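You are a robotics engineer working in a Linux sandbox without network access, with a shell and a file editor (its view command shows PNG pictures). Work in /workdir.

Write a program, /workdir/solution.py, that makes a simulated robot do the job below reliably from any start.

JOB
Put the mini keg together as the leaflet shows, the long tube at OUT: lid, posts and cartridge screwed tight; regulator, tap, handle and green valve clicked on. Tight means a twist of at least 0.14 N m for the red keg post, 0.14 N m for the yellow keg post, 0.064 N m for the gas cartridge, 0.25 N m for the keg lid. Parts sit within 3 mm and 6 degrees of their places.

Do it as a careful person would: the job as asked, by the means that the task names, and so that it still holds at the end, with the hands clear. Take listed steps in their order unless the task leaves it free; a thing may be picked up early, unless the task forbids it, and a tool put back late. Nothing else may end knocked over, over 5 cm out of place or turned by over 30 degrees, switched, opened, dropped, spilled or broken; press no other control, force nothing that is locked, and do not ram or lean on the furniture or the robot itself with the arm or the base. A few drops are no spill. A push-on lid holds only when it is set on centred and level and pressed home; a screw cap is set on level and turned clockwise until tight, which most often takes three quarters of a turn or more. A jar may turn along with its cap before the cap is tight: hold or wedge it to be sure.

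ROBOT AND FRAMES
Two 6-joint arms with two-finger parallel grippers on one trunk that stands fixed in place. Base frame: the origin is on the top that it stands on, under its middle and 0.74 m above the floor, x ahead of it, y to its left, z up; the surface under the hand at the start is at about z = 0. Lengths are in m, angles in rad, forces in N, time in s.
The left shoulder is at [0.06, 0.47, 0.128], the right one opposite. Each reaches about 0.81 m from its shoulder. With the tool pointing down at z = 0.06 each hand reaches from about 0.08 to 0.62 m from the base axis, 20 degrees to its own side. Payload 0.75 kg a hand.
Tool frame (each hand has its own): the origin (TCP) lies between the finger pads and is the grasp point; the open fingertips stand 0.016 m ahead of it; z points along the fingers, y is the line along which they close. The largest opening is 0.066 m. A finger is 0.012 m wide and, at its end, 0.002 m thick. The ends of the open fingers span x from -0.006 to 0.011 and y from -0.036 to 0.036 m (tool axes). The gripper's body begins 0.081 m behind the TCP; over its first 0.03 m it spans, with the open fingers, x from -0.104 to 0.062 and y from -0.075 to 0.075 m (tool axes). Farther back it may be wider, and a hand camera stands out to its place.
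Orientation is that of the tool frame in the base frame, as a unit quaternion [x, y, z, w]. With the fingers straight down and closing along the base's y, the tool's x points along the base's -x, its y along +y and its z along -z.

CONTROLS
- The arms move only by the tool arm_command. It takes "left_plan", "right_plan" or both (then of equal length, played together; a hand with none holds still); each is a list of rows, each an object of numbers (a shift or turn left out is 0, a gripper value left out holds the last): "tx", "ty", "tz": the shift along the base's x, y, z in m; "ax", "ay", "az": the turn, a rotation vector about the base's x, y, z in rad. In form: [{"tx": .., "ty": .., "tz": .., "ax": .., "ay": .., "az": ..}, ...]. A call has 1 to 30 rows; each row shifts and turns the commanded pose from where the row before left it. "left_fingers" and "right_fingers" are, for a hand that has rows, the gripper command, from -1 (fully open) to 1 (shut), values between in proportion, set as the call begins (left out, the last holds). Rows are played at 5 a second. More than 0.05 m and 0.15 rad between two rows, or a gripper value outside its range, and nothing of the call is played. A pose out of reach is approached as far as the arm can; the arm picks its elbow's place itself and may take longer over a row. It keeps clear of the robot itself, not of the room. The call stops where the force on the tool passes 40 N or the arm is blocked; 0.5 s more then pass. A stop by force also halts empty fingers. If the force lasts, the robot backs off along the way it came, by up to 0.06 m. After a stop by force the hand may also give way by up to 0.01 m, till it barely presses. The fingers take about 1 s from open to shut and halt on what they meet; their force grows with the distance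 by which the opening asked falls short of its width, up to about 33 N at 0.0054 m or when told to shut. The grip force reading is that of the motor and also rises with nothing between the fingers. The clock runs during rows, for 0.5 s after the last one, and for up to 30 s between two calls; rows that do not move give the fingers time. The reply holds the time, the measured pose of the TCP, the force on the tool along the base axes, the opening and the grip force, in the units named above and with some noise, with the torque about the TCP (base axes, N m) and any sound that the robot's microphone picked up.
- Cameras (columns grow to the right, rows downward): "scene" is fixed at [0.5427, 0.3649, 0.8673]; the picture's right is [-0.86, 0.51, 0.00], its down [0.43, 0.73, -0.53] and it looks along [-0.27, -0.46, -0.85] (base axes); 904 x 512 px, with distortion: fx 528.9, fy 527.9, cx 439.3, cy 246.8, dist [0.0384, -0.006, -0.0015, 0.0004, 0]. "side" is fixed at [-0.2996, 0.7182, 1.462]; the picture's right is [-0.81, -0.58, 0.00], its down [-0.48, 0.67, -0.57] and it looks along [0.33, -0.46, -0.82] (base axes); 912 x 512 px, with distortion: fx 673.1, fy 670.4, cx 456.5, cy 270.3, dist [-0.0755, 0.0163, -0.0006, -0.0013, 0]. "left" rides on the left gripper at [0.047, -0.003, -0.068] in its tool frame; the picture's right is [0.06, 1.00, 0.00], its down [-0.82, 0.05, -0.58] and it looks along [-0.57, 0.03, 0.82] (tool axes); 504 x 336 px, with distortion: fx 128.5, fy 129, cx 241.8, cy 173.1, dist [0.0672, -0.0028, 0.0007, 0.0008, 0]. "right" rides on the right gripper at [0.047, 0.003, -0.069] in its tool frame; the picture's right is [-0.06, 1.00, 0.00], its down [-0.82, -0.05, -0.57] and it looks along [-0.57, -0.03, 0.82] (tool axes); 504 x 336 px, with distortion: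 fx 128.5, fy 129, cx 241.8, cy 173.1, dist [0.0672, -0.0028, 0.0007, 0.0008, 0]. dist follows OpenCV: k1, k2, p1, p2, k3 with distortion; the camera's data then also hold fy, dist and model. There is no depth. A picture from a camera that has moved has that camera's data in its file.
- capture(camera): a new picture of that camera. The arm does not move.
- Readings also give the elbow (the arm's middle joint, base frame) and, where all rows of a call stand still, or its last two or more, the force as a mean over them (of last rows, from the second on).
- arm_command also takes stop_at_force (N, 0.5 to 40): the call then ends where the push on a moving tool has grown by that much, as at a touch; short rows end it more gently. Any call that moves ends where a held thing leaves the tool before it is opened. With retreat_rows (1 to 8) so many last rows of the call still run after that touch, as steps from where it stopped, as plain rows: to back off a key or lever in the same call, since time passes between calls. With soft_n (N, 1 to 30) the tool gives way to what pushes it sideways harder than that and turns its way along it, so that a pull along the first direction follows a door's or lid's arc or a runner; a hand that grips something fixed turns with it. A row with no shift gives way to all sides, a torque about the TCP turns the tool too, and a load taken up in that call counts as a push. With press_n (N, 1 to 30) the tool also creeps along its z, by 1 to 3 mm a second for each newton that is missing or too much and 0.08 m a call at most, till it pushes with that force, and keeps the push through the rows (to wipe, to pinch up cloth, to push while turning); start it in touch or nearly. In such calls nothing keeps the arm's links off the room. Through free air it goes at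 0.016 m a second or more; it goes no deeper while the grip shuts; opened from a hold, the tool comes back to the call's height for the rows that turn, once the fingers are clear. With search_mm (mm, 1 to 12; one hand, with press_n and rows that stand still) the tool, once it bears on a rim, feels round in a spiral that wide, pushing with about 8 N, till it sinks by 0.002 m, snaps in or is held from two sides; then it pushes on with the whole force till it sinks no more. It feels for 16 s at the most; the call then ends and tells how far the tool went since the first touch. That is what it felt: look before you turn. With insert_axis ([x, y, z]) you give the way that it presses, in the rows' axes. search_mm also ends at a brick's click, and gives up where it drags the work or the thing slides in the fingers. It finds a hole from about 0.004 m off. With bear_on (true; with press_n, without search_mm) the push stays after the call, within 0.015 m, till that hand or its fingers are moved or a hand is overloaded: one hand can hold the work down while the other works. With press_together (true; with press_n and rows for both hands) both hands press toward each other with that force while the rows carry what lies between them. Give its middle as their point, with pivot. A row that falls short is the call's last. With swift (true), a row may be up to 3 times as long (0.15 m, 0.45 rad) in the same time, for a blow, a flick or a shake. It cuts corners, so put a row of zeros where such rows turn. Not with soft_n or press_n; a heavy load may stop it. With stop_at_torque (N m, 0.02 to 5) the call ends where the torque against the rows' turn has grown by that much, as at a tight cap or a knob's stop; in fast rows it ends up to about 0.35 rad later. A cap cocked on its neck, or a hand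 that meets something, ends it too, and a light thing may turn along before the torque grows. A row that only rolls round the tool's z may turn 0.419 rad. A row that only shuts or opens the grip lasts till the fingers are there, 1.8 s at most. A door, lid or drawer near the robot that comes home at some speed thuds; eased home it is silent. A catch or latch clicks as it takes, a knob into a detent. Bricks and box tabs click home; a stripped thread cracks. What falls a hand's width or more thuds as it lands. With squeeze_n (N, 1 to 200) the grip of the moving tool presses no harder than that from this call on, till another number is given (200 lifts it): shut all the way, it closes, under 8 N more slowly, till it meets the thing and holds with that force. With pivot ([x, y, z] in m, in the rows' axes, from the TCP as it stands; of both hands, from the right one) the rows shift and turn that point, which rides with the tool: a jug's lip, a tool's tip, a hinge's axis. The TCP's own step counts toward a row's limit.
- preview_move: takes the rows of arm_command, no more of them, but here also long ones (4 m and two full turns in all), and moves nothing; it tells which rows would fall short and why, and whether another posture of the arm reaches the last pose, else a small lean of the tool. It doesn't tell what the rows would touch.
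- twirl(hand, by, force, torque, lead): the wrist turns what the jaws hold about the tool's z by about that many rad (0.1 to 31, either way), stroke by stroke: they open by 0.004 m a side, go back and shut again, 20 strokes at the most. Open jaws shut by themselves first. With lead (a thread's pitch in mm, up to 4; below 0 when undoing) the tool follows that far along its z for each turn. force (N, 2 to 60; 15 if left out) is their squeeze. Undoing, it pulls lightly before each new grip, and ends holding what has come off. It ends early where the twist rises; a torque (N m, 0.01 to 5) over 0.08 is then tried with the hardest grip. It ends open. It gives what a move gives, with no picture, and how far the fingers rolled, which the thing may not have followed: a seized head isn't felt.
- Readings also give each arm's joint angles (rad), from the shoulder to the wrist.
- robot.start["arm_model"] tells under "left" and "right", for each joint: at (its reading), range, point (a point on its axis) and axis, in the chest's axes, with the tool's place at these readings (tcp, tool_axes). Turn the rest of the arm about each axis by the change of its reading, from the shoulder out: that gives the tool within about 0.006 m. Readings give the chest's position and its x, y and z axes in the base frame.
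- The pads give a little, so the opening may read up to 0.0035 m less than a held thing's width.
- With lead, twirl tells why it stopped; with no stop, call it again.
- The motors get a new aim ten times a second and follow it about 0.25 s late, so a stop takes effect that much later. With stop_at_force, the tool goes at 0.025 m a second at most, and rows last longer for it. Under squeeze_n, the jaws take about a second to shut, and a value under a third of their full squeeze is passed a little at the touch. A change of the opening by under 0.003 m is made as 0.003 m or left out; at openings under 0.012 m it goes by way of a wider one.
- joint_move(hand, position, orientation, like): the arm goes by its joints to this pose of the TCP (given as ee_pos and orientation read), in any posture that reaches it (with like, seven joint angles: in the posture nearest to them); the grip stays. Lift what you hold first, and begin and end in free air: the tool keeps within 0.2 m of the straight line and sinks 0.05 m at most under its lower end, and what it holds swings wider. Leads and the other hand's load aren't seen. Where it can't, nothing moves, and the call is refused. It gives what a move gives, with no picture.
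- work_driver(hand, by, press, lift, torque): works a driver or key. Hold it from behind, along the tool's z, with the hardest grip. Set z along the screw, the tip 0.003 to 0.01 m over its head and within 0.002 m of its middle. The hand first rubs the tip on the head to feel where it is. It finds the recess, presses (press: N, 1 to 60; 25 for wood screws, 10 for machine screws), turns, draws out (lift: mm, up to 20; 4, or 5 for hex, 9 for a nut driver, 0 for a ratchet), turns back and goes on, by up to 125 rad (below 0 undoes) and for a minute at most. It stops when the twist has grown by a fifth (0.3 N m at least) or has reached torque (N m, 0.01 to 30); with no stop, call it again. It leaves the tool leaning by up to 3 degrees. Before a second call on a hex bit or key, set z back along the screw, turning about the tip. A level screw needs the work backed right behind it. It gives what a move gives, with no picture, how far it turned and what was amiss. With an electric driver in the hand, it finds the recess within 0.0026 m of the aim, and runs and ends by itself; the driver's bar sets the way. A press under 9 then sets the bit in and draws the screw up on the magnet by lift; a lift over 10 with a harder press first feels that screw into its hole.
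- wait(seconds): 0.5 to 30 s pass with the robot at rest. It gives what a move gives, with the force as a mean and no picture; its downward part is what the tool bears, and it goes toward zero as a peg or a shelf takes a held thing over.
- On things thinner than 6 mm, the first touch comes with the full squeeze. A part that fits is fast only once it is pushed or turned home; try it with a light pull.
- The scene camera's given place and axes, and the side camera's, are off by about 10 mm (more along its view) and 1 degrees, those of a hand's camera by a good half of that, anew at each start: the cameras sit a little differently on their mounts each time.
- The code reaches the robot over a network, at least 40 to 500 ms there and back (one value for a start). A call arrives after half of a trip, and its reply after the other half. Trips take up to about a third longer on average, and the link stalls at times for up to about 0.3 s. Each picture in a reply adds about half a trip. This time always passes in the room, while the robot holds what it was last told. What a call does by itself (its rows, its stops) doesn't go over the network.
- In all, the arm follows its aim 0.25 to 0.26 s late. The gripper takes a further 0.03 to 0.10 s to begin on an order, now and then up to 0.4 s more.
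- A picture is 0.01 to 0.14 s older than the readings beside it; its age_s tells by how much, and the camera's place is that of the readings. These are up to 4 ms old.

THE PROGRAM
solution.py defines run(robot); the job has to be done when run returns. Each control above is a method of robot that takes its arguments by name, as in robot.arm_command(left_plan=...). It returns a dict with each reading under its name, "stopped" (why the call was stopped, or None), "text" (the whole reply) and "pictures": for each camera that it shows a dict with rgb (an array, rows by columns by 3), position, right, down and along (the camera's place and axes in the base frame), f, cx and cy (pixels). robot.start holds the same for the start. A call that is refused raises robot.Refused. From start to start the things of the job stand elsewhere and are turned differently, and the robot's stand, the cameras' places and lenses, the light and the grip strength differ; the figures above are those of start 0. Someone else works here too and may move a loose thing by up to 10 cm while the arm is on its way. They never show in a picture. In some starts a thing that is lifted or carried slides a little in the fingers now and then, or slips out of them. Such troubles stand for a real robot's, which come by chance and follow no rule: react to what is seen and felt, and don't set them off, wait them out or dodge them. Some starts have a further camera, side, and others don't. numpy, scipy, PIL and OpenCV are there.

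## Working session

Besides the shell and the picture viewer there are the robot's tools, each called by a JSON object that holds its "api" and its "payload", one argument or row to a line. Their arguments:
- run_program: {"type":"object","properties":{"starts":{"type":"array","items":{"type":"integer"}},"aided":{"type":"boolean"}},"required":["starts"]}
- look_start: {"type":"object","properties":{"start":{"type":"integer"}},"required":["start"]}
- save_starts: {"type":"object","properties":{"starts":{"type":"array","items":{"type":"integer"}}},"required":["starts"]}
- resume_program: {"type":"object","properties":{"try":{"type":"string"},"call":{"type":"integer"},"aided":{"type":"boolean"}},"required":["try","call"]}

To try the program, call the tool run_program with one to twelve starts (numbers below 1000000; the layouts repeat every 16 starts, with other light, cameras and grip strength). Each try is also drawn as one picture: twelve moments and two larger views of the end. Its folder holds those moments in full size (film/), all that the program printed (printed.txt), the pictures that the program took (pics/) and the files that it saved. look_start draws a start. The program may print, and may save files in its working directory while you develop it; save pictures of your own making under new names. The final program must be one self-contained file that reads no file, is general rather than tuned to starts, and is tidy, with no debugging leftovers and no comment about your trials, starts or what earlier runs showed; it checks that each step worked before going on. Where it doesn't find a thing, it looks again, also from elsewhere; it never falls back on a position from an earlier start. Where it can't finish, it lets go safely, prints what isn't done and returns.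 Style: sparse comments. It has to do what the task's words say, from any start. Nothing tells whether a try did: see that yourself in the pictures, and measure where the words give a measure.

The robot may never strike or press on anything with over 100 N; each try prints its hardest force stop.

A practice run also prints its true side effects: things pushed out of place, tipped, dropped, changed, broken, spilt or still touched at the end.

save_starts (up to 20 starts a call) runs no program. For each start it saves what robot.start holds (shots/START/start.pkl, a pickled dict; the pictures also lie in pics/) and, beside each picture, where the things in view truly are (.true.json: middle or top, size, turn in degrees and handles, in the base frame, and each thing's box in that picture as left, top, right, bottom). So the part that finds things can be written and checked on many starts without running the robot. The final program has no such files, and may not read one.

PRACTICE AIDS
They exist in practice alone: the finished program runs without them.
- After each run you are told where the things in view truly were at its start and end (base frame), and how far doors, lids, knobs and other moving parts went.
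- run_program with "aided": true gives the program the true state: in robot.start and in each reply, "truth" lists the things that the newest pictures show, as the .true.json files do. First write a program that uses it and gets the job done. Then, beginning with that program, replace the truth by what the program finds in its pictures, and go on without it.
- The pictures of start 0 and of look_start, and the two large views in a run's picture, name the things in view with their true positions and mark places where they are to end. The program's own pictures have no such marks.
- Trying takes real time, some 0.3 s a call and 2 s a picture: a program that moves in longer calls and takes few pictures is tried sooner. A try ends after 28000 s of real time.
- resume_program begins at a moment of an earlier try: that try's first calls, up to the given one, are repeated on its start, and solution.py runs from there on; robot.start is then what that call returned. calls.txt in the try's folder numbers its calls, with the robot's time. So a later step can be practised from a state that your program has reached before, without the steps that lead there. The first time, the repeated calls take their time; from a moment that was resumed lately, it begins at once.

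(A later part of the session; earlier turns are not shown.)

```bash
cd /workdir && cat src/55_parts.py src/60_survey.py
```

```text
# ---------------------------------------------------------------- telling the parts apart

CELL = 0.0025
VIEW_SLACK = (0.4 * MM, 0.003)


def likeness(colour, picture, uv):
    """How well pixels fit a material, from 0 to 1. A mirror shows the wood, but darker."""
    if colour == 'rough':
        return 0.65 * sample(picture.roughness(), uv)
    light, red, yellow = np.moveaxis(sample(picture.tint(), uv), -1, 0)
    warm, hue = red + yellow, red - 0.6 * yellow
    limits = {
        'steel': [(warm, -0.12, -0.35), (np.abs(hue), 0.25, 0.12), (light, -1.1, -0.6)],
        'wood': [(np.abs(warm), 0.4, 0.25), (np.abs(hue), 0.12, 0.06), (light, -0.2, 0)],
        'light': [(light, -0.3, 0.4)],
        'black': [(light, -0.3, -0.8), (warm, 0.05, -0.2)],
        'mirror': [(light, 0, -0.3), (np.abs(hue), 0.15, 0.08)],
        'green': [(hue, -0.15, -0.4), (red, -0.15, -0.35)],
        'yellow': [(hue, -0.08, -0.25), (red, -0.45, -0.3)],
        'gold': [(hue, -0.03, -0.15), (red, -0.4, -0.25)],
        'blue': [(warm, -0.9, -1.3)],
        'red': [(hue, 0.25, 0.45)],
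        'orange': [(red, 0.08, 0.22), (hue, 0.02, 0.08), (hue, 0.55, 0.4)],
        'brown': [(hue, 0.03, 0.08), (hue, 0.35, 0.25), (light, 0.1, -0.2)]}
    return np.prod([ramp(*limit) for limit in limits[colour]], axis=0)


def colour_at(colour, height):
    """Up on the keg, steel parts only stand out by their pattern."""
    return 'rough' if colour in ('steel', 'mirror') and height > 0.1 else colour


def blockers_of(things):
    return [(thing.kind.bodies, thing.pose) for thing in things if thing.kind.bodies]


def best_views(pictures, point, blockers, count):
    """The nearest pictures that show a point and its surroundings."""
    around = point + ring(0.012, 5)
    showing = [p for p in pictures if p.shows(p.project(around)).sum() > 3]
    showing.sort(key=lambda p: norm(p.eye - point))
    return list(itertools.islice((p for p in showing if hidden(p.eye, around, blockers).sum() < 2), count))


class Ground:
    """A patch of a level surface, and the pictures' views of it past the keg."""

    def __init__(self, pictures, low, high, level=0., keg=None):
        self.xs, self.ys = (np.arange(a, b, CELL) for a, b in zip(low, high))
        self.pictures, self.level, self.masks = pictures, level, []
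        for picture in pictures:
            mask = picture.free.copy()
            if keg:
                uv = picture.project(carry(keg.pose, KEG.bodies[0].corners(24)))
                cv2.fillConvexPoly(mask, cv2.convexHull(uv.round().astype(np.int32)), 0)
            self.masks.append(cv2.erode(mask, np.ones((3, 3), np.uint8), borderValue=0))

    def chart(self, height, colour):
        """The mean over the pictures of the likeness to a colour, at a height above each cell."""
        cells = grid(self.xs, self.ys, [self.level + height]).reshape(len(self.xs), -1, 3)
        total = weights = 0.
        for picture, mask in zip(self.pictures, self.masks):
            uv = picture.project(cells.astype(np.float32))
            weight = sample(mask, uv, cv2.INTER_NEAREST) / (norm(cells - picture.eye) / 0.3) ** 3
            if colour == 'rough':
                weight = weight * ramp(unit(picture.eye - cells)[..., 2], 0.6, 0.85)
            total, weights = total + weight * likeness(colour, picture, uv), weights + weight
        return total / (weights + 0.15)

    def covers(self, point):
        return self.xs[0] < point[0] < self.xs[-1] and self.ys[0] < point[1] < self.ys[-1]

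    def places(self, score, count, apart):
        return [np.array([self.xs[i], self.ys[j], self.level])
                for i, j in peaks(score, count, int(apart / CELL)) if score[i, j] > 0.08]


def colour_score(kind, poses, pictures, blockers, seated=False):
    """For a stack of poses: how well the part's colours show on it, and not around it."""
    sums = np.zeros((4, len(poses)))
    for picture in pictures:
        for colour, points, normals in kind.coats:
            colour = colour if seated else colour_at(colour, poses[0, 2, 3])
            P, N = carry(poses, points), normals @ np.swapaxes(poses[:, :3, :3], 1, 2)
            facing = (unit(picture.eye - P) * N).sum(-1) / (4 if colour == 'mirror' else 1)
            seen = ~hidden(picture.eye, P[len(P) // 2], blockers + picture.hands) / norm(picture.eye - P)
            ray = unit(P - picture.eye)
            side = N - ray * (N * ray).sum(-1, keepdims=True)
            for k, (where, weight) in enumerate(((P, np.maximum(facing, 0)),
                                                 (P + unit(side) * 0.005, (norm(side) > 0.9) * (colour != 'mirror')))):
                uv = picture.project(where)
                weight = weight * seen * picture.shows(uv)
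                sums[2 * k] += (weight * likeness(colour, picture, uv)).sum(1)
                sums[2 * k + 1] += weight.sum(1)
    return sums[0] / (sums[1] + 1) - 0.6 * sums[2] / (sums[3] + 1)


def levelled(kind, T):
    """The pose T, tilted into the nearest of the ways in which the part rests."""
    up, ups = T[2, :3], np.array([UP] + [rest[2, :3] for rest in kind.rests])
    if kind.round:
        ups[:, :2] = norm(ups[:, :2])[:, None] * unit(up[:2] + 1e-9)
    return T @ frame(bend(ups[(ups @ up).argmax()], up), kind.middle) @ frame(p=-kind.middle)


def fit_resting(kind, T, pictures, blockers, reaches=(3, 2, 1.5), start=None, tilt=0.004):
    doubt = np.array([0.006, 0.006, 0.003, tilt, tilt, 0.2])
    return Fit(pictures, edges_of(kind, blockers), T, kind.middle, doubt, reaches, slack=VIEW_SLACK, start=start)


def merit(kind, fit, pictures, blockers, seated=False):
    return np.sqrt(max(colour_score(kind, fit.pose[None], pictures, blockers, seated)[0], 0) * fit.score)


def refit(part, pictures, blockers):
    """Sets a part's pose from close pictures; it may be some millimetres off. Returns the merit."""
    kind, T = part.kind, levelled(part.kind, part.pose)
    moves = frame(p=grid(*[span(6, 1.2)] * 3) * MM)
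    fits = [fit_resting(kind, T, pictures, blockers, (4, 3, 2, 1.5))]
    fits += [fit_resting(kind, T, pictures, blockers, (2, 1.5, 1.5), start)
             for start in likeliest(pictures, edges_of(kind, blockers), T, moves)]
    fits.append(fit_resting(kind, part.pose, pictures, blockers, (4, 3, 3, 2, 1.5), tilt=0.25))
    merits = [merit(kind, fit, pictures, blockers) for fit in fits]
    merits[-1] -= 0.1
    part.pose = fits[np.argmax(merits)].pose
    return max(merits)


class Guess(Thing):
    """A part's likeliest pose near a place, for one way of resting."""

    def __init__(self, kind, rest, place, pictures, blockers, odds=1.):
        upright = kind.round and abs(rest[2, 2]) > 0.95
        reach = 0.004 if kind.round else 0.01
        x, y, yaw = grid(span(reach, reach / 2), span(reach, reach / 2),
                         [0] if upright else np.arange(24) * 15 * DEG).T
        poses = frame(p=place) @ shift(x, y) @ spin(yaw) @ rest
        views = best_views(pictures, place + UP * carry(rest, kind.skin)[:, 2].max(), blockers, 4)
        self.kind, self.pose, self.score = kind, poses[0], 0.
        if not views:
            return
        colours = colour_score(kind, poses, views[:3], blockers)
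        starts = [colours.argmax(), (colours - (np.cos(yaw - yaw[colours.argmax()]) > 0)).argmax()]
        for k in starts[:1 if upright else 2] if colours.max() > 0.15 else ():
            start = poses[k]
            if place[2] > 0.1:
                moves = frame(p=grid(span(6, 1.2), span(6, 1.2), [0]) * MM)
                start = likeliest(views, edges_of(kind, blockers), start, moves, 1)[0]
            fit = fit_resting(kind, start, views, blockers, tilt=0.004 if upright else 0.03)
            score = merit(kind, fit, views, blockers) * (1 - 0.25 / len(views) ** 2) * odds
            if score > self.score:
                self.pose, self.score = fit.pose, score


def guesses_for(kind, ground, known, count=4):
    blockers = blockers_of(known)
    colour, points, _ = max((c for c in kind.coats if c[0] != 'mirror'), key=lambda c: len(c[1]))
    if colour_at(colour, ground.level) == 'rough':
        colour, points = 'rough', np.vstack([points for _, points, _ in kind.coats])
    holes = [hole for thing in known if kind in thing.kind.holds for hole in carry(thing.pose, thing.kind.holes)]
    found = [Guess(kind, np.eye(4), hole, ground.pictures, blockers) for hole in holes if ground.covers(hole)]
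    charts, cells = {}, grid(ground.xs, ground.ys, [ground.level + 0.008]).reshape(len(ground.xs), -1, 3)
    free = np.min([thing.distance(cells) for thing in known], axis=0) > 0
    for rest, odds in zip(kind.rests, kind.odds):
        P = carry(rest, points)
        height = round(np.percentile(P[:, 2], 75) / 0.004) * 0.004
        if height not in charts:
            charts[height] = ground.chart(height, colour)
        centre = P[:, :2].mean(0)
        r = norm(P[:, :2] - centre) / CELL
        inner, outer = (r.min(), r.max()) if kind is GASKET else (0, np.percentile(r, 70))
        score = disc_mean(charts[height], inner, outer) - disc_mean(charts[height], r.max() + 1, r.max() + 4)
        found += [Guess(kind, shift(*-centre) @ rest, place, ground.pictures, blockers, odds)
                  for place in ground.places(score * free, count + 2 * (colour in ('steel', 'rough')), 0.015)]
    return found


def overlap(a, b):
    """Whether two things would lie in each other."""
    core = carry(a.pose, np.linspace(0.15, 0.85, 5)[:, None] * 2 * a.kind.middle)
    return a.kind is not GASKET and b.distance(core).min() < 2 * MM


def find_parts(kinds, ground, known, least=0.3):
    """The best fitting parts, as many of each kind as kinds holds, each in a place of its own."""
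    wanted, found = list(kinds), []
    guesses = sum((guesses_for(kind, ground, known) for kind in dict.fromkeys(kinds)), [])
    for guess in sorted(guesses, key=lambda guess: -guess.score):
        others = found + [thing for thing in known if not len(thing.kind.holes)]
        if guess.score > least and guess.kind in wanted and not any(
                overlap(guess, other) or other in found and overlap(other, guess) for other in others):
            wanted.remove(guess.kind)
            found.append(guess)
    return found


def fit_flat(kind, T, pictures, blockers, reaches=(4, 3, 2)):
    doubt = np.array([0.01, 0.01, 0.002, 0.002, 0.002, 0.1])
    return Fit(pictures, edges_of(kind, blockers), T, kind.middle, doubt, reaches, slack=VIEW_SLACK)


def find_block(kind, ground, known):
    """A wooden block, by its top, which is lighter than the table."""
    light = 0.7 * ground.chart(kind.middle[2], 'light')
    wood = ground.chart(kind.middle[2], 'wood')
    slopes, cells = np.clip(np.gradient(light), -0.05, 0.05), grid(span(36, 1), span(36, 1), [0]) * CELL
    yaws, scores = np.arange(0, 180, 3) * DEG, []
    for yaw in yaws:
        top = ramp((np.abs(cells @ turn(Z, yaw)) - kind.solids[0].half)[:, :2].max(1), CELL, -CELL).reshape(73, 73)
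        edges = np.gradient(top)
        score = sum(cv2.filter2D(slope, -1, edge) for slope, edge in zip(slopes, edges)) / np.hypot(*edges).sum()
        scores.append(20 * score * cv2.filter2D(wood, -1, top / top.sum()))
    blockers, fits = blockers_of(known), []
    for i, j in peaks(np.max(scores, axis=0), 5, 8):
        T = shift(ground.xs[i], ground.ys[j]) @ spin(yaws[np.argmax([score[i, j] for score in scores])])
        views = best_views(ground.pictures, carry(T, kind.middle), blockers, 4)
        if views and all(thing.distance(T[:3, 3] + UP * 0.005) > 0.015 for thing in known):
            for fit in (fit_flat(kind, T @ spin(yaw), views, blockers) for yaw in (0, np.pi)):
                fits.append((fit.score + max(score[i, j] for score in scores), fit.pose))
    score, pose = max(fits, key=lambda fit: fit[0], default=(0, None))
    note('block', kind.name, sorted([round(f[0], 2) for f in fits])[::-1])
    return [Thing(kind, pose)] if score > 0.6 else []


def find_other_kit(pictures):
    ground = Ground(pictures, (0.3, 0.2), (0.7, 0.6))
    blue = disc_mean(ground.chart(0.006, 'blue'), 0, 3)
    pair = np.roll(blue, 8, 0) + np.roll(blue, -8, 0) - blue
    return [Thing(OTHER_KIT, frame(p=place)) for place in ground.places(pair - 0.15, 1, 0)]


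def find_leaflet(pictures, keg):
    x, y, yaw = grid(np.arange(0.38, 0.64, 0.008), np.arange(-0.26, 0.1, 0.012), span(12, 4) * DEG).T
    poses = shift(x, y) @ spin(yaw)
    face = np.vstack([grid([0], span(200, 50), [12]), grid([0], [-198, 198], [60, 120])]) * MM
    beside = np.vstack([grid([-12], span(200, 50), [0]), grid([-5], [-235, 235], [0, 10])]) * MM
    score = 0.
    for picture in pictures:
        for points, sign in ((carry(LEAN, face), 1), (beside, -1)):
            uv = picture.project(carry(poses, points))
            white = likeness('steel', picture, uv)
            score = score + sign * ((white - 0.5) * picture.shows(uv)).sum(1)
    T = poses[score.argmax()]
    return fit_flat(LEAFLET, T, pictures, blockers_of([keg]), (8, 5, 3, 2))
# ---------------------------------------------------------------- getting to know the scene

def home_angles(arm):
    return np.array([arm.facing * 0.25, -0.45, 1.75, 0., 1.55, 0.])


def park(arm):
    if effort(arm.q, home_angles(arm)) > 0.3:
        arm.travel(home_angles(arm), rest=0)


def learn_mount(arm):
    for attempt in range(4):
        picture = arm.look()
        picture.free[:] = 1
        mount, score = find_mount(picture, arm.told_mount, arm.opening)
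        if score > 0.7:
            arm.seen_mount = mount
            return
        arm.travel(home_angles(arm) + [0.3 * attempt * arm.facing, 0.2, -0.1, 0, 0, 0], rest=2)
    raise Trouble(f'the {arm.side} camera does not show its fingers')


def first_sight(arm, guesses):
    for x, y in guesses:
        q, _ = viewpoints(arm, np.array([x, y, DECK * MM]), (0.19, 0.22), range(-60, 31, 15))
        if len(q):
            arm.travel(q[np.argmin(effort(q, arm.q) + 4 * np.abs(q[:, 4] - 1.3))], rest=2)
            picture = arm.look()
            fit = spot_keg(picture)
            if fit.score > 0.35 and fit.count > 150:
                return picture, fit
    raise Trouble('the keg was not found')


def learn_arm(world, arm, sights, keg, count=10):
    """Looks at the keg from postures that lie far apart and fits the arm's errors to that."""
    arms = world.arms[:world.arms.index(arm) + 1]
    own = [sights[-1][0].q]
    calibrate(arms, sights, keg)
    for k in range(count):
        q, _ = viewpoints(arm, keg.middle, (0.14, 0.17, 0.21), range(-75, 46, 15))
        novelty = effort(q[:, None], np.array(own)).min(1)
        arm.travel(q[np.argmax(np.minimum(novelty, 0.8 + 0.5 * k) - 0.25 * effort(q, arm.q))], rest=2)
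        picture = arm.look()
        own.append(picture.q)
        fits = [fit_keg(picture, keg.pose, r) for r in ((8, 6, 4, 3, 2, 1.5), (4, 3, 2, 1.5))]
        fit = max(fits + [spot_keg(picture)] if k < 4 else fits, key=lambda fit: fit.score)
        if fit.score > 0.3:
            sights.append((picture, fit))
            calibrate(arms, sights, keg)
    for k, (picture, _) in enumerate(sights):
        picture.arm.place_camera(picture)
        sights[k] = picture, fit_keg(picture, keg.pose, (3, 2, 1.5))
    return calibrate(arms, sights, keg)


def flat_pose(T):
    return frame(turn(Z, np.arctan2(T[1, 0], T[0, 0])), T[:3, 3] * [1, 1, 0])


def get_ready(world):
    unknown = obstacle('unseen', box((0, -700, 0), (700, 700, 140)), box((480, -700, 0), (700, 700, 300)))
    world.things.append(unknown)
    for arm in world.arms:
        learn_mount(arm)
    park(world.arms[1])
    sights, keg = [], None
    for arm in world.arms:
        guesses = [keg.middle[:2]] * 2 if keg else [(0.3, -0.1), (0.3, -0.3), (0.3, 0.05)]
        sights.append(first_sight(arm, guesses))
        if keg is None:
            keg = Thing(KEG, flat_pose(sights[0][1].pose))
            world.things.append(keg)
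        miss = learn_arm(world, arm, sights, keg)
        note(arm.side, 'calib', np.median(miss), miss.max(), len(miss), min(f.score for _, f in sights))
        park(arm)
    return keg, unknown


def survey(world, keg, arms, low, high, most, enough=2.2, distances=(0.26, 0.3), room=0.03):
    """Pictures of a patch of the table, taken till every spot was seen well from several places."""
    spots = grid(np.arange(low[0], high[0], 0.025), np.arange(low[1], high[1], 0.025), [0.01])
    spots = spots[np.min([t.distance(spots) for t in world.things if t.kind.name != 'unseen'], axis=0) > 0.01]
    targets = grid(*(np.linspace(a, b, int((b - a) / 0.11) + 3)[1:-1] for a, b in zip(low, high)), [0])
    seen, pictures = np.zeros(len(spots)), []
    for arm in arms:
        park(world.other(arm))
        lens = arm.look()
        q = np.vstack([viewpoints(arm, target, distances, (-20, 0, 20), room, headings=9)[0]
                       for target in targets])
        gains = []
        for lens.pose in arm.tool(q) @ arm.mount():
            way = spots - lens.eye
            behind = KEG_BULK.hit(carry(inverse(keg.pose), lens.eye), unit(way)) < norm(way)
            gains.append((lens.shows(lens.project(spots)) & ~behind) * (0.3 / norm(way)) ** 2
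                         * ramp(-unit(way)[:, 2], 0.6, 0.85))
        gains, taken = np.array(gains).reshape(-1, len(spots)), [arm.q + 9]
        own = norm(spots - arm.shoulder) < norm(spots - world.other(arm).shoulder) + 0.1
        for _ in range(most if len(q) else 0):
            want = np.maximum(enough - seen, 0) * (own | (arm is arms[-1]))
            fresh = ramp(effort(q[:, None], np.array(taken)).min(1), 0, 0.8)
            worth = np.minimum(gains, want) @ want * fresh
            k = np.argmax(worth / (2.5 + effort(q, arm.q)))
            if worth[k] < 6:
                break
            arm.travel(q[k], rest=2)
            pictures.append(arm.look())
            seen += gains[k]
            taken.append(q[k])
        park(arm)
    return pictures


def close_views(world, point, count=3):
    """Pictures of a point from nearby, from sides that lie apart."""
    blockers, options = blockers_of(world.things), []
    for arm in world.arms:
        q, eyes = viewpoints(arm, point, (0.14, 0.17), (-45, -30, -15, 0, 15, 30), 0.02)
        free = [not hidden(eye, point + ring(0.012, 5, 0.012), [b for b in blockers if b[0] is KEG.bodies]).any()
                for eye in eyes]
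        options.append((arm, q[free], eyes[free]))
    arm, q, eyes = max(options, key=lambda o: len(o[1]) * (1.5 if effort(o[0].q, home_angles(o[0])) > 0.3 else 1))
    park(world.other(arm))
    pictures = []
    for _ in range(count if len(q) else 0):
        apart = np.min([angle_between(eyes - point, p.eye - point) for p in pictures] + [np.full(len(q), 0.8)], axis=0)
        arm.travel(q[np.argmax(apart - 0.1 * effort(q, arm.q) - 3 * norm(eyes - point))], rest=2, opening=WIDE)
        pictures.append(arm.look())
    return pictures
```

```bash
cd /workdir && cat src/65_scene.py src/70_plan.py
```

```text
# ---------------------------------------------------------------- keeping track of things

SURE, POSSIBLE = 0.4, 0.28
KEG_DOUBT = np.array([0.004, 0.004, 0.002, 0.01, 0.01, 0.03])


def note(*words):
    pass


def shown(name, picture, *fits):
    pass


class Scene:
    """Where the keg, the parts and everything around them are."""

    def __init__(self, world):
        self.world, self.seated, self.doubted = world, [], []
        self.keg, unknown = get_ready(world)
        pictures = survey(world, self.keg, world.arms, WORK_LOW, WORK_HIGH, 10)
        world.things.append(Thing(LEAFLET, find_leaflet(pictures, self.keg).pose))
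        world.things += find_other_kit(pictures)
        world.things.remove(unknown)
        ground = Ground(pictures, WORK_LOW, WORK_HIGH, keg=self.keg)
        for kind in BLOCKS:
            world.things += find_block(kind, ground, world.things)
        world.things += find_parts(PARTS, ground, world.things, 0.2)
        for part in sorted(self.loose(), key=lambda part: part.middle[1]):
            part = self.look_near(part.kind, part.middle, part)
            if part and part.score < SURE:
                world.things.remove(part)
        for kind in self.missing():
            self.search(kind, ground)

    def missing(self):
        kinds = list(PARTS)
        for part in self.loose() + self.seated:
            kinds.remove(part.kind)
        return kinds

    def loose(self, kind=None):
        return [thing for thing in self.world.things if isinstance(thing.kind, Part)
                and thing not in self.seated and kind in (None, thing.kind)]

    def near(self, point, without=(), reach=0.15):
        return [t for t in self.world.things if t not in without and t.distance(point) < reach]

    def keg_edges(self, picture, T):
        things = [(KEG, T)] + [(part.kind, T @ part.seat) for part in self.seated]
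        blockers = [(kind.bodies, pose) for kind, pose in things] + picture.loads
        found = [edge_points(picture, kind.bodies, pose, blockers[:k] + blockers[k + 1:], 2.5 if k else 4)
                 for k, (kind, pose) in enumerate(things)]
        return np.vstack([P for P, _ in found]), np.vstack([t for _, t in found])

    def sight_keg(self, pictures, point=KEG.middle, reach=0.02):
        """The keg's pose as the pictures show it, best near a point of the keg."""
        T = self.keg.pose
        fits = [Fit(pictures, self.keg_edges, T, point, KEG_DOUBT, reaches)
                for reaches in ((3, 2, 1.5), (8, 5, 3, 2, 1.5))]
        fit = max(fits, key=lambda fit: fit.score)
        if fit.score < 0.45:
            moves = frame(p=grid(span(reach, 0.002), span(reach, 0.002), [0]))
            T = likeliest(pictures, functools.partial(rim_of_keg, spacing=6), T, moves)[0]
            for start in likeliest(pictures, self.keg_edges, T, T @ spin(span(45, 1) * DEG) @ inverse(T), 1):
                moved = Fit(pictures, self.keg_edges, start, point, KEG_DOUBT, (3, 2, 1.5))
                fit = moved if moved.score > fit.score + 0.03 else fit
        note('keg', fit.score, fit.count, difference(self.keg.pose, fit.pose, fit.about) * 1e3)
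        if fit.score < 0.22 or fit.count < 30:
            raise Trouble('the keg is not where it was')
        self.keg.pose = flat_pose(fit.pose)
        for part in self.seated:
            part.pose = self.keg.pose @ part.seat
        return fit.pose

    def register(self, pictures, point):
        """The keg's pose in the last picture, and the pictures that show it, made to agree on it."""
        kegs = {}
        for picture in pictures:
            try:
                kegs[picture] = self.sight_keg([picture], point)
            except Trouble:
                if picture is pictures[-1]:
                    raise
        for picture, keg in kegs.items():
            picture.pose = kegs[pictures[-1]] @ inverse(keg) @ picture.pose
        return kegs[pictures[-1]], list(kegs)

    def find_keg(self, arm):
        """Looks down on the whole keg, which may have been moved."""
        park(self.world.other(arm))
        q, _ = viewpoints(arm, self.keg.middle, (0.18, 0.22), range(-45, 16, 15), 0.025)
        if len(q):
            arm.travel(q[np.argmin(effort(q, arm.q) + 2 * np.abs(q[:, 4] - 1.3))], rest=2)
        self.sight_keg([arm.look()], reach=0.11)

    def spot(self, kind, pictures, place, reach, without=None):
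        """The best guess at a part round a place, on the table or on the keg."""
        known = [thing for thing in self.world.things if thing is not without]
        low, high = np.maximum(place[:2] - reach, WORK_LOW - 0.05), np.minimum(place[:2] + reach, WORK_HIGH + 0.05)
        found = find_parts([kind], Ground(pictures, low, high, keg=self.keg), known, POSSIBLE)
        if place[2] > DECK * MM:
            middle = self.keg.middle[:2]
            for level, reach in ((DECK * MM, 0.085), (LID_TOP * MM, 0.03)):
                found += find_parts([kind], Ground(pictures, middle - reach, middle + reach, level), known, POSSIBLE)
        return max(found, key=lambda guess: guess.score, default=None)

    def look_near(self, kind, place, old=None):
        """Looks closely for a part at or near a place; what it finds replaces old."""
        for _ in range(3):
            pictures = close_views(self.world, place)
            guess = self.spot(kind, pictures, place, 0.04, old)
            if not guess or guess.score < SURE:
                guess = self.spot(kind, pictures, place, 0.14, old)
            if old:
                self.world.things.remove(old)
            if not guess:
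                note('look', kind.name, place * 1e3, 'NOTHING')
                return None
            guess.score = refit(guess, pictures, blockers_of(self.near(guess.middle)))
            note('look', kind.name, place * 1e3, guess.score, guess.middle * 1e3, guess.pose[2, 2], guess)
            shown('look', pictures[-1], (kind, guess.pose))
            self.world.things.append(guess)
            if norm((guess.middle - place)[:2]) < 0.035:
                break
            old, place = guess, guess.middle
        return guess

    def find_again(self, part):
        """Looks for a part where it was last. A poor find, or a spot that keeps failing, is dropped."""
        found = self.look_near(part.kind, part.middle, part)
        if found:
            self.doubted += [found.middle] * int(part.taken_from is None and norm(found.middle - part.middle) < 0.004)
            if self.trust(found) < SURE:
                self.world.things.remove(found)

    def trust(self, part):
        return part.score - 0.06 * sum(norm(place - part.middle) < 0.008 for place in self.doubted)

    def search(self, kind, ground=None):
        """Looks for a part all over the table, anew unless its pictures are given, and on the keg."""
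        note('SEARCH', kind.name)
        things, places, seen = self.world.things, [], []
        if not ground:
            pictures = survey(self.world, self.keg, self.world.arms, WORK_LOW, WORK_HIGH, 10)
            ground, places = Ground(pictures, WORK_LOW, WORK_HIGH, keg=self.keg), [self.keg.middle + 0.01 * UP]
        for place in [guess.middle for guess in find_parts([kind] * 3, ground, things, 0.2)] + places:
            part = self.look_near(kind, place)
            if part and self.trust(part) > SURE:
                return part
            if part:
                things.remove(part)
                seen.append(part)
        if seen:
            things.append(max(seen, key=self.trust))
            return things[-1]
# ---------------------------------------------------------------- choosing grasps

HEADINGS = np.arange(24) * 15 * DEG
LEANS = np.arange(-23, 25) * 7.5 * DEG
DEPTHS = np.array([13.5, 11., 8.]) * MM
PAD = np.array([(TIP[0] / MM + x, 0.2 + 0.097 * (16 - z), z) for z in np.arange(16, -30, -1.6)
                for x in np.linspace(min(-6, 0.36 * z - 10.3), max(6, 8.2 - 0.2 * z), 9)]) * MM
BACK_OFF, PLAY, RELEASE = 0.028, 0.014, 0.008


class Grasps:
    """All ways to hold a kind of part, by grip, heading, lean and depth.

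    The last grip takes the part by its two ends, which only serves to move it on the table."""

    def __init__(self, kind):
        grips = np.array(kind.grips + [Grip(kind.height / 2 / MM, kind.height / MM, cost=1)])
        index = grid(*(np.arange(len(a)) for a in (grips, HEADINGS, LEANS, DEPTHS)))
        self.shape = tuple(index.max(0) + 1)
        height, self.width, aside, deeper = grips[index[:, 0], :4].T * MM
        heading, self.lean, depth = HEADINGS[index[:, 1]], LEANS[index[:, 2]], DEPTHS[index[:, 3]]
        self.cost = grips[index[:, 0], 4] + 0.5 * ramp(depth, DEPTHS[-1], DEPTHS[0])
        self.depth = depth - deeper  # dev
        self.by_ends = index[:, 0] == len(kind.grips)
        self.point = np.stack([aside * np.sin(heading), -aside * np.cos(heading), height], 1)
        self.axes = turn(X, self.by_ends * np.pi / 2) @ turn(Z, heading)
        self.tool = (frame(self.axes, self.point) @ tool_frame(np.zeros(3), 0., self.lean)
                     @ shift(-TIP[0], 0, deeper - depth))
        self.fits = ~self.by_ends | (np.abs(np.sin(heading)) < 0.01) & kind.round & (0.02 < kind.height < 0.056)
        part = Thing(kind, np.eye(4))
        for width in np.unique(self.width[self.fits]):
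            own = self.fits & (self.width == width)
            tools = self.tool[own]
            gaps = part.distance(carry(tools, both_fingers(PAD, width))).reshape(len(tools), 2, -1).min(2)
            clear = (part.distance(carry(tools, BODY_BALLS[:, :3])) > BODY_BALLS[:, 3]).all(1)
            self.fits[own] = ((gaps > -0.3 * MM) & (gaps < 1.2 * MM)).all(1) & clear


@functools.lru_cache(None)
def grasps_of(kind):
    return Grasps(kind)


def posture_cost(arm, q):
    """Grows near the ends of the joints' ranges, with the arm stretched and the forearm rolled."""
    q = q - arm.facing * np.eye(6)[0]
    return (3 * ramp(np.minimum(q - JOINT_LOW, JOINT_HIGH - q).min(-1), 0.25, 0) ** 2
            + 2 * ramp(q[..., 2], 1.1, 0.45) ** 2 + 0.3 * np.abs(q[..., 3]))


def access_cost(arm, tools, widths, play, ways, ignore):
    """How awkward it is to work at these frames, with the fingers from widths to play wider.

    The hand also has to shift by each of the ways."""
    q = arm.solve(np.array([tools] + [frame(p=way) @ tools for way in ways]))
    cost = np.where(arm.reaches(q).all(0), posture_cost(arm, q).max(0), np.inf)
    ignore = [*ignore, arm.world.other(arm)]
    tips = np.flatnonzero(norm(hand_balls(0)[:, :3] - TIP) < 0.02)
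    for width in np.unique(widths):
        own = np.flatnonzero(np.isfinite(cost) & (widths == width))
        if len(own):
            centres, radii = arm.balls(q[:, own], min(width + play, WIDE))
            ends = np.concatenate([centres[:, :, tips], arm.balls(q[:1, own], width)[0][:, :, tips]])
            near = arm.world.room(ends, radii[tips], arm, ignore).min(0)
            far = arm.world.room(np.delete(centres, tips, 2), np.delete(radii, tips), arm, ignore).min(0)
            cost[own] += np.where((near > -MM) & (far > MM),
                                  8 * ramp(near, 2.5 * MM, -MM) ** 2 + 6 * ramp(far, 14 * MM, 0) ** 2, np.inf)
    return cost


def grounded(world, part):
    """The part's pose with the error in its height taken out, and how far it must rise to be free."""
    low = carry(part.pose, part.kind.skin)[:, 2].min()
    for thing in world.things:
        for hole in carry(thing.pose, thing.kind.holes):
            if norm(hole - part.pose[:3, 3]) < 0.008:
                return shift(z=hole[2] - low) @ part.pose, thing.middle[2] - hole[2] + 0.012
    level = min((0, DECK * MM, LID_TOP * MM), key=lambda level: abs(level - low))
    return shift(z=(level - low) * (abs(level - low) < 0.01)) @ part.pose, 0.03 if level else 0.015


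def play_at(arm, part, tools, widths, rise):
    """The costs of taking a part at these frames, and the fingers' play: less if it lies hemmed in."""
    ways = [-BACK_OFF * tools[:, :3, 2], UP * rise]
    wide = access_cost(arm, tools, widths, PLAY, ways, [part])
    if wide.min(initial=np.inf) > 3:
        narrow = access_cost(arm, tools, widths, RELEASE, ways, [part]) + 1.5
        if narrow.min(initial=np.inf) < wide.min(initial=np.inf):
            return narrow, RELEASE
    return wide, PLAY


def pick_costs(arm, part):
    grasps = grasps_of(part.kind)
    pose, rise = grounded(arm.world, part)
    tools = pose @ grasps.tool
    cost = np.full(len(tools), np.inf)
    own = grasps.fits & (tools[:, 2, 2] < -0.15) & (np.abs(tools[:, 2, 1]) < 0.55)
    cost[own] = (play_at(arm, part, tools[own], grasps.width[own], rise)[0]
                 + grasps.cost[own] + 4 * np.abs(tools[own, 2, 1]))
    for failed in arm.world.tried:
        alike = ramp((tools[:, :3, :3] * failed[:3, :3]).sum((1, 2)), 2.3, 3)
        cost += 2 * alike * (norm(tools[:, :3, 3] - failed[:3, 3]) < 0.04)
    return cost.reshape(grasps.shape)


def place_costs(arm, kind, seat, rise, play, ignore):
    """By the hand's heading at the seat.

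    Leaning a little to the camera's side shows the seat best; a stretched arm misses a fine fit."""
    grasps = grasps_of(kind)
    own = ~grasps.by_ends & (np.abs(grasps.lean) < 91 * DEG)
    tools, cost = seat @ grasps.tool[own], np.full(len(own), np.inf)
    ways = [-BACK_OFF * tools[:, :3, 2], UP * rise]
    foot = carry(inverse(grasps.tool[own] @ arm.mount()), np.zeros(3))
    stretch = ramp(np.nan_to_num(arm.solve(tools)[:, 2]), 1.4, 0.7)
    cost[own] = (access_cost(arm, tools, grasps.width[own], RELEASE, ways, ignore)
                 + 1.5 * (grasps.lean[own] - 0.2) ** 2 + 8 * ramp(-foot[:, 1] / foot[:, 2], 0.7, 1.2) ** 2
                 + 6 * MM / play * stretch ** 2)
    return cost.reshape(grasps.shape)


class Plan:
    """One of a kind's grasps, for an arm; yaw is how the part will be turned at its seat."""

    def __init__(self, arm, kind, index, cost, yaw=0.):
        grasps = grasps_of(kind)
        k = np.ravel_multi_index(index, grasps.shape)
        self.arm, self.cost, self.yaw = arm, cost, yaw
        self.tool, self.point, self.lean = grasps.tool[k], grasps.point[k], grasps.lean[k]
        self.width, self.axes = grasps.width[k], grasps.axes[k]
        self.depth = grasps.depth[k]  # dev
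        self.opening = min(self.width + PLAY, WIDE)


def cheapest(plans):
    return min(plans, key=lambda plan: plan.cost)


def best_grasp(arm, kind, costs):
    return Plan(arm, kind, np.unravel_index(costs.argmin(), costs.shape), costs.min())


def best_transfer(arm, kind, pick, place, yaw_cost):
    steps = np.arange(len(HEADINGS))
    total = pick[:, :, None] + place[:, None] + yaw_cost[steps - steps[:, None]][..., None, None]
    grip, taken, put, lean, depth = np.unravel_index(total.argmin(), total.shape)
    return Plan(arm, kind, (grip, taken, lean, depth), total.min(), HEADINGS[put - taken])


def free_spots(world, part, count=2):
    """For each arm, roomy places on the table that it reaches with ease."""
    xs, ys = np.arange(0.14, 0.5, 0.01), np.arange(-0.5, 0.24, 0.01)
    cells = grid(xs, ys, [0.01]).reshape(len(xs), -1, 3)
    room = np.min([thing.distance(cells) for thing in world.things if thing is not part], axis=0)
    spots = []
    for arm in world.arms:
        ease = np.minimum(room, 0.11) - 0.3 * np.abs(norm((cells - arm.shoulder)[..., :2]) - 0.38)
        spots += [cells[k] * [1, 1, 0] for k in peaks(ease, count, 8) if room[k] > 0.035]
    return spots


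def on_table(kind, T):
    """The pose T moved to stand on the table at the origin."""
    return shift(*-carry(T, kind.middle)[:2], -carry(T, kind.skin)[:, 2].min()) @ T


def table_poses(world, part, lying):
    """Free places to stand a part on, and to lay it in the way of one pose."""
    kind = part.kind
    rests = [np.eye(4)] if lying[2, 2] > 0.95 else [on_table(kind, lying), np.eye(4)][:1 + int(kind.stands)]
    return [frame(p=spot) @ spin(yaw) @ rest for spot in free_spots(world, part) for rest in rests
            for yaw in ([0] if kind.round and rest[2, 2] > 0.95 else HEADINGS[::3])]


def way_round(world, part, picks, places, yaw_cost):
    """Total cost, grasp and new pose for first moving a part to where it is better taken from."""
    start, kind, ways = part.pose, part.kind, [(np.inf, None, None)]
    for part.pose in table_poses(world, part, kind.rests[0] if start[2, 2] < -0.7 else start):
        again = {arm: pick_costs(arm, part) for arm in world.arms}
        first = cheapest(best_grasp(arm, kind, picks[arm] + again[arm]) for arm in again)
        second = cheapest(best_transfer(arm, kind, again[arm], places[arm], yaw_cost) for arm in again)
        ways.append((first.cost + min(second.cost, 40), first, part.pose))
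    part.pose = start
    return min(ways, key=lambda way: way[0])


def best_stroke(arm, part, height, width):
    """A grasp for screwing a part in, at the start of the longest arc that the hand can turn."""
    best = Plan(arm, part.kind, (0, 0, 0, 0), np.inf)
    best.width, best.opening, best.point = width, min(width + PLAY, WIDE), UP * height
    for lean in span(25, 5) * DEG:
        tools = tool_frame(best.point, HEADINGS, lean) @ shift(z=-DEPTHS[1])
        costs = np.tile(access_cost(arm, part.pose @ tools, np.full(len(tools), width), PLAY,
                                    [UP * 0.012, UP * -0.003], [part]), 2)
        for last, count in itertools.product(range(len(tools)), range(3, len(tools))):
            cost = costs[last:last + count].max() + 30 / count + 8 * abs(lean)
            if cost < best.cost:
                best.cost, best.lean, best.arc = cost, lean, HEADINGS[count - 1]
                best.tool = tools[(last + count - 1) % len(tools)]
    return best
```

```bash
cd /workdir && cat src/80_handle.py src/90_run.py
```

```text
# ---------------------------------------------------------------- handling parts

HELD_DOUBT = np.array([1.1 * MM, 0.3 * MM, 1.1 * MM, 0.015, 0.02, 0.05])
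SLID_DOUBT = np.array([4 * MM, 0.3 * MM, 4 * MM, 0.015, 0.15, 0.05])
# Small and shiny parts are easily mistaken, so a slide of theirs has to fit that much better.
SLIDE_PROOF = {POPPET: 1.7, SHORT_TUBE: 1.35, LONG_TUBE: 1.4, VALVE: 1.3, GASKET: 1.3}


class Hands(Scene):
    """Takes parts up and sets them down."""

    def sight_load(self, pictures):
        """Checks how the part lies in the fingers of the hand that took the last picture."""
        arm, tool, both = pictures[-1].arm, pictures[-1].tool, len(pictures) > 1
        kind, plan = arm.load.kind, arm.plan
        T, about = tool @ plan.grip, carry(plan.grip, plan.point)
        edges = edges_of(kind, blockers_of(self.near(T[:3, 3], [arm.load], 0.03)))
        axes = T[:3, :3] @ plan.axes
        doubt = np.sqrt(HELD_DOUBT * SLID_DOUBT) if both else HELD_DOUBT
        fit = Fit(pictures, edges, T, plan.point, doubt, (2.5, 2, 1.5), axes, (0.1 * MM, 0.001))
        x, z, tilt = grid(span(9, 1.5) * MM, span(9, 1.5) * MM, span(24, 3) * DEG).T
        moves = tool @ shift(x, 0, z) @ frame(turn(Y, tilt), about) @ frame(p=-about) @ inverse(tool)
        slid = max((Fit(pictures, edges, T, plan.point, SLID_DOUBT, (2, 1.5, 1.5), axes, start=start)
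                    for start in (tool @ arm.grip, *likeliest(pictures, edges, T, moves))), key=lambda fit: fit.score)
        note('load', len(pictures), fit.score, difference(plan.grip, inverse(tool) @ fit.pose, about) * 1e3,
             'slid', slid.score, difference(plan.grip, inverse(tool) @ slid.pose, about) * 1e3, arm.opening * 1e3)
        if slid.score > max(fit.score, 0.1) * SLIDE_PROOF.get(kind, 1.1) * (1 if both else 1.1):
            fit = slid
            note('SLID')
        arm.grip, plan.seen = inverse(tool) @ fit.pose, fit.score
        return fit

    def recheck(self, part, pictures):
        before = part.pose  # dev
        score = refit(part, pictures, blockers_of(self.near(part.middle, [part], 0.05)))
        note('fit', score, difference(before, part.pose, part.middle) * 1e3)
        shown('pick', pictures[-1], (part.kind, part.pose))
        if score < POSSIBLE:
            raise Trouble(f'the {part.kind.name} is not where it was')

    def close_in(self, part, plan):
        """Brings the open fingers round a part, looking at it on the way."""
        arm, pictures = plan.arm, []
        blockers = blockers_of(self.near(part.middle, [part], 0.05))

        def look():
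            pictures.append(arm.look())
            self.recheck(part, pictures)
            return part.pose @ plan.tool

        goal = part.pose @ plan.tool
        aside = arm.solve(goal @ frame(p=ring(0.04, 8, -0.05)[2:7]))
        aside = aside[arm.reaches(aside, 0.02)]
        eyes = (arm.tool(aside) @ arm.mount())[:, :3, 3]
        free = [not hidden(eye, part.middle + ring(0.008, 4), blockers).any() for eye in eyes]
        aside = aside[free][arm.room(aside[free]) > 0.012] if any(free) else []
        if len(aside):
            arm.travel(aside[effort(aside, arm.q).argmin()], 2, plan.opening)
            goal = look()
        arm.travel(arm.solve(arm.within_reach(goal @ shift(z=-BACK_OFF))), 2, plan.opening)
        arm.slide(look() @ shift(z=-0.01), rest=2)
        goal = look()
        arm.settle(goal @ shift(z=-0.01), TIP, 0.7 * MM, 2 * MM, 2)
        arm.slide(goal, rest=2)
        arm.settle(goal, TIP, 0.7 * MM, 1 * MM, 2)

    def grip(self, part, plan, squeeze):
        arm = plan.arm
        arm.set_fingers(0, squeeze)
        note('shut', arm.opening * 1e3, plan.width * 1e3, arm.read('grasp_force'))
        if not -5.5 * MM < arm.opening - plan.width < 2.5 * MM:
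            raise Trouble(f'the fingers missed the {part.kind.name}')
        grip = inverse(arm.pose) @ part.pose
        plan.grip = shift(y=-carry(grip, plan.point)[1]) @ grip
        plan.held, part.taken_from = arm.opening, part.pose
        arm.load, arm.grip, arm.plan = part, plan.grip, plan

    def pick(self, part, plan):
        arm = plan.arm
        park(self.world.other(arm))
        pose, rise = grounded(self.world, part)
        plan.opening = min(plan.width + play_at(arm, part, pose[None] @ plan.tool, np.array([plan.width]), rise)[1], WIDE)
        self.world.tried.append(pose @ plan.tool)
        self.close_in(part, plan)
        self.grip(part, plan, part.kind.squeeze)
        arm.slide(arm.within_reach(shift(z=rise + 0.01) @ arm.pose), rest=2)
        picture = arm.look()  # dev
        shown('held', picture, (part.kind, self.sight_load([picture]).pose))  # dev: self.sight_load([arm.look()])

    def let_go(self, arm):
        part = arm.load
        part.pose = arm.pose @ arm.grip
        arm.load = None
        arm.set_fingers(arm.plan.width + (PLAY if part.kind in TUBES else RELEASE))
        arm.withdraw(BACK_OFF)

    def put_down(self, arm, pose):
        arm.travel(arm.solve(arm.within_reach(shift(z=0.025) @ pose @ inverse(arm.grip))), 2)
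        self.sight_load([arm.look()])
        low = carry(pose, arm.load.kind.skin)[:, 2].min()
        arm.slide(arm.within_reach(shift(z=-low) @ pose @ inverse(arm.grip)), step=0.005, rest=2)
        self.let_go(arm)

    def set_aside(self, arm):
        part, plan = arm.load, arm.plan
        poses = np.array(table_poses(self.world, part, part.taken_from))
        costs = access_cost(arm, poses @ inverse(arm.grip), np.full(len(poses), plan.width), PLAY,
                            [UP * 0.025], [part])
        self.put_down(arm, poses[costs.argmin()] if np.isfinite(costs.min()) else part.taken_from)

    def free_hand(self, arm, rise=0.02):
        """After a mishap: notes whether the hand has lost its part, and backs it away from things."""
        arm.relax()
        part = arm.load
        if part and arm.opening < 2.5 * MM:
            part.pose, arm.load = arm.pose @ arm.grip, None
            over_keg = norm((part.middle - self.keg.middle)[:2]) < 0.09 and part.middle[2] > DECK * MM / 2
            part.pose = shift(z=over_keg * DECK * MM + 0.01 - part.middle[2]) @ part.pose
        if arm.load:
            arm.slide(arm.within_reach(shift(z=rise) @ arm.pose), rest=2)
        elif arm.room(arm.q) < 0.02:
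            arm.set_fingers(min(arm.opening + PLAY, WIDE))
            arm.withdraw(BACK_OFF)

    def choose(self, part, places, yaw_cost):
        """The best grasp that also serves at the seat; the part is moved first where that helps."""
        arms, kind = self.world.arms, part.kind
        for moves_left in (2, 1, 0):
            picks = {arm: pick_costs(arm, part) for arm in arms}
            plan = cheapest(best_transfer(arm, kind, picks[arm], places[arm], yaw_cost) for arm in arms)
            note('====', kind.name, plan.arm.side, 'cost', plan.cost, 'lean', plan.lean / DEG, 'depth', plan.depth * 1e3,
                 'at', plan.point * 1e3, 'yaw', plan.yaw / DEG)
            if plan.cost < 7 or not moves_left:
                break
            cost, first, pose = way_round(self.world, part, picks, places, yaw_cost)
            if not cost + 2 < plan.cost:
                break
            note('relay', cost, first.cost, first.arm.side, first.lean / DEG, pose[:3, 3] * 1e3)
            self.pick(part, first)
            self.put_down(first.arm, pose)
        if not np.isfinite(plan.cost):
            raise Trouble(f'no way to take the {kind.name}')
        return plan
def clear_away(world, bench):
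    """Sets down whatever is still held and takes both hands away."""
    for arm in world.arms:
        try:
            if bench:
                bench.free_hand(arm)
            if arm.load:
                bench.set_aside(arm)
            park(arm)
        except MISHAPS as trouble:
            print(f'The {arm.side} hand could not be cleared: {trouble}')


def run(robot):
    world, bench, left = World(robot), None, list(STEPS)
    try:
        bench = Bench(world)
        while left:
            bench.complete(left[0])
            left.pop(0)
    except MISHAPS as trouble:
        print(f'Stopped: {trouble}. Not done:', ', '.join(step.kind.name for step in left))
    clear_away(world, bench)
```

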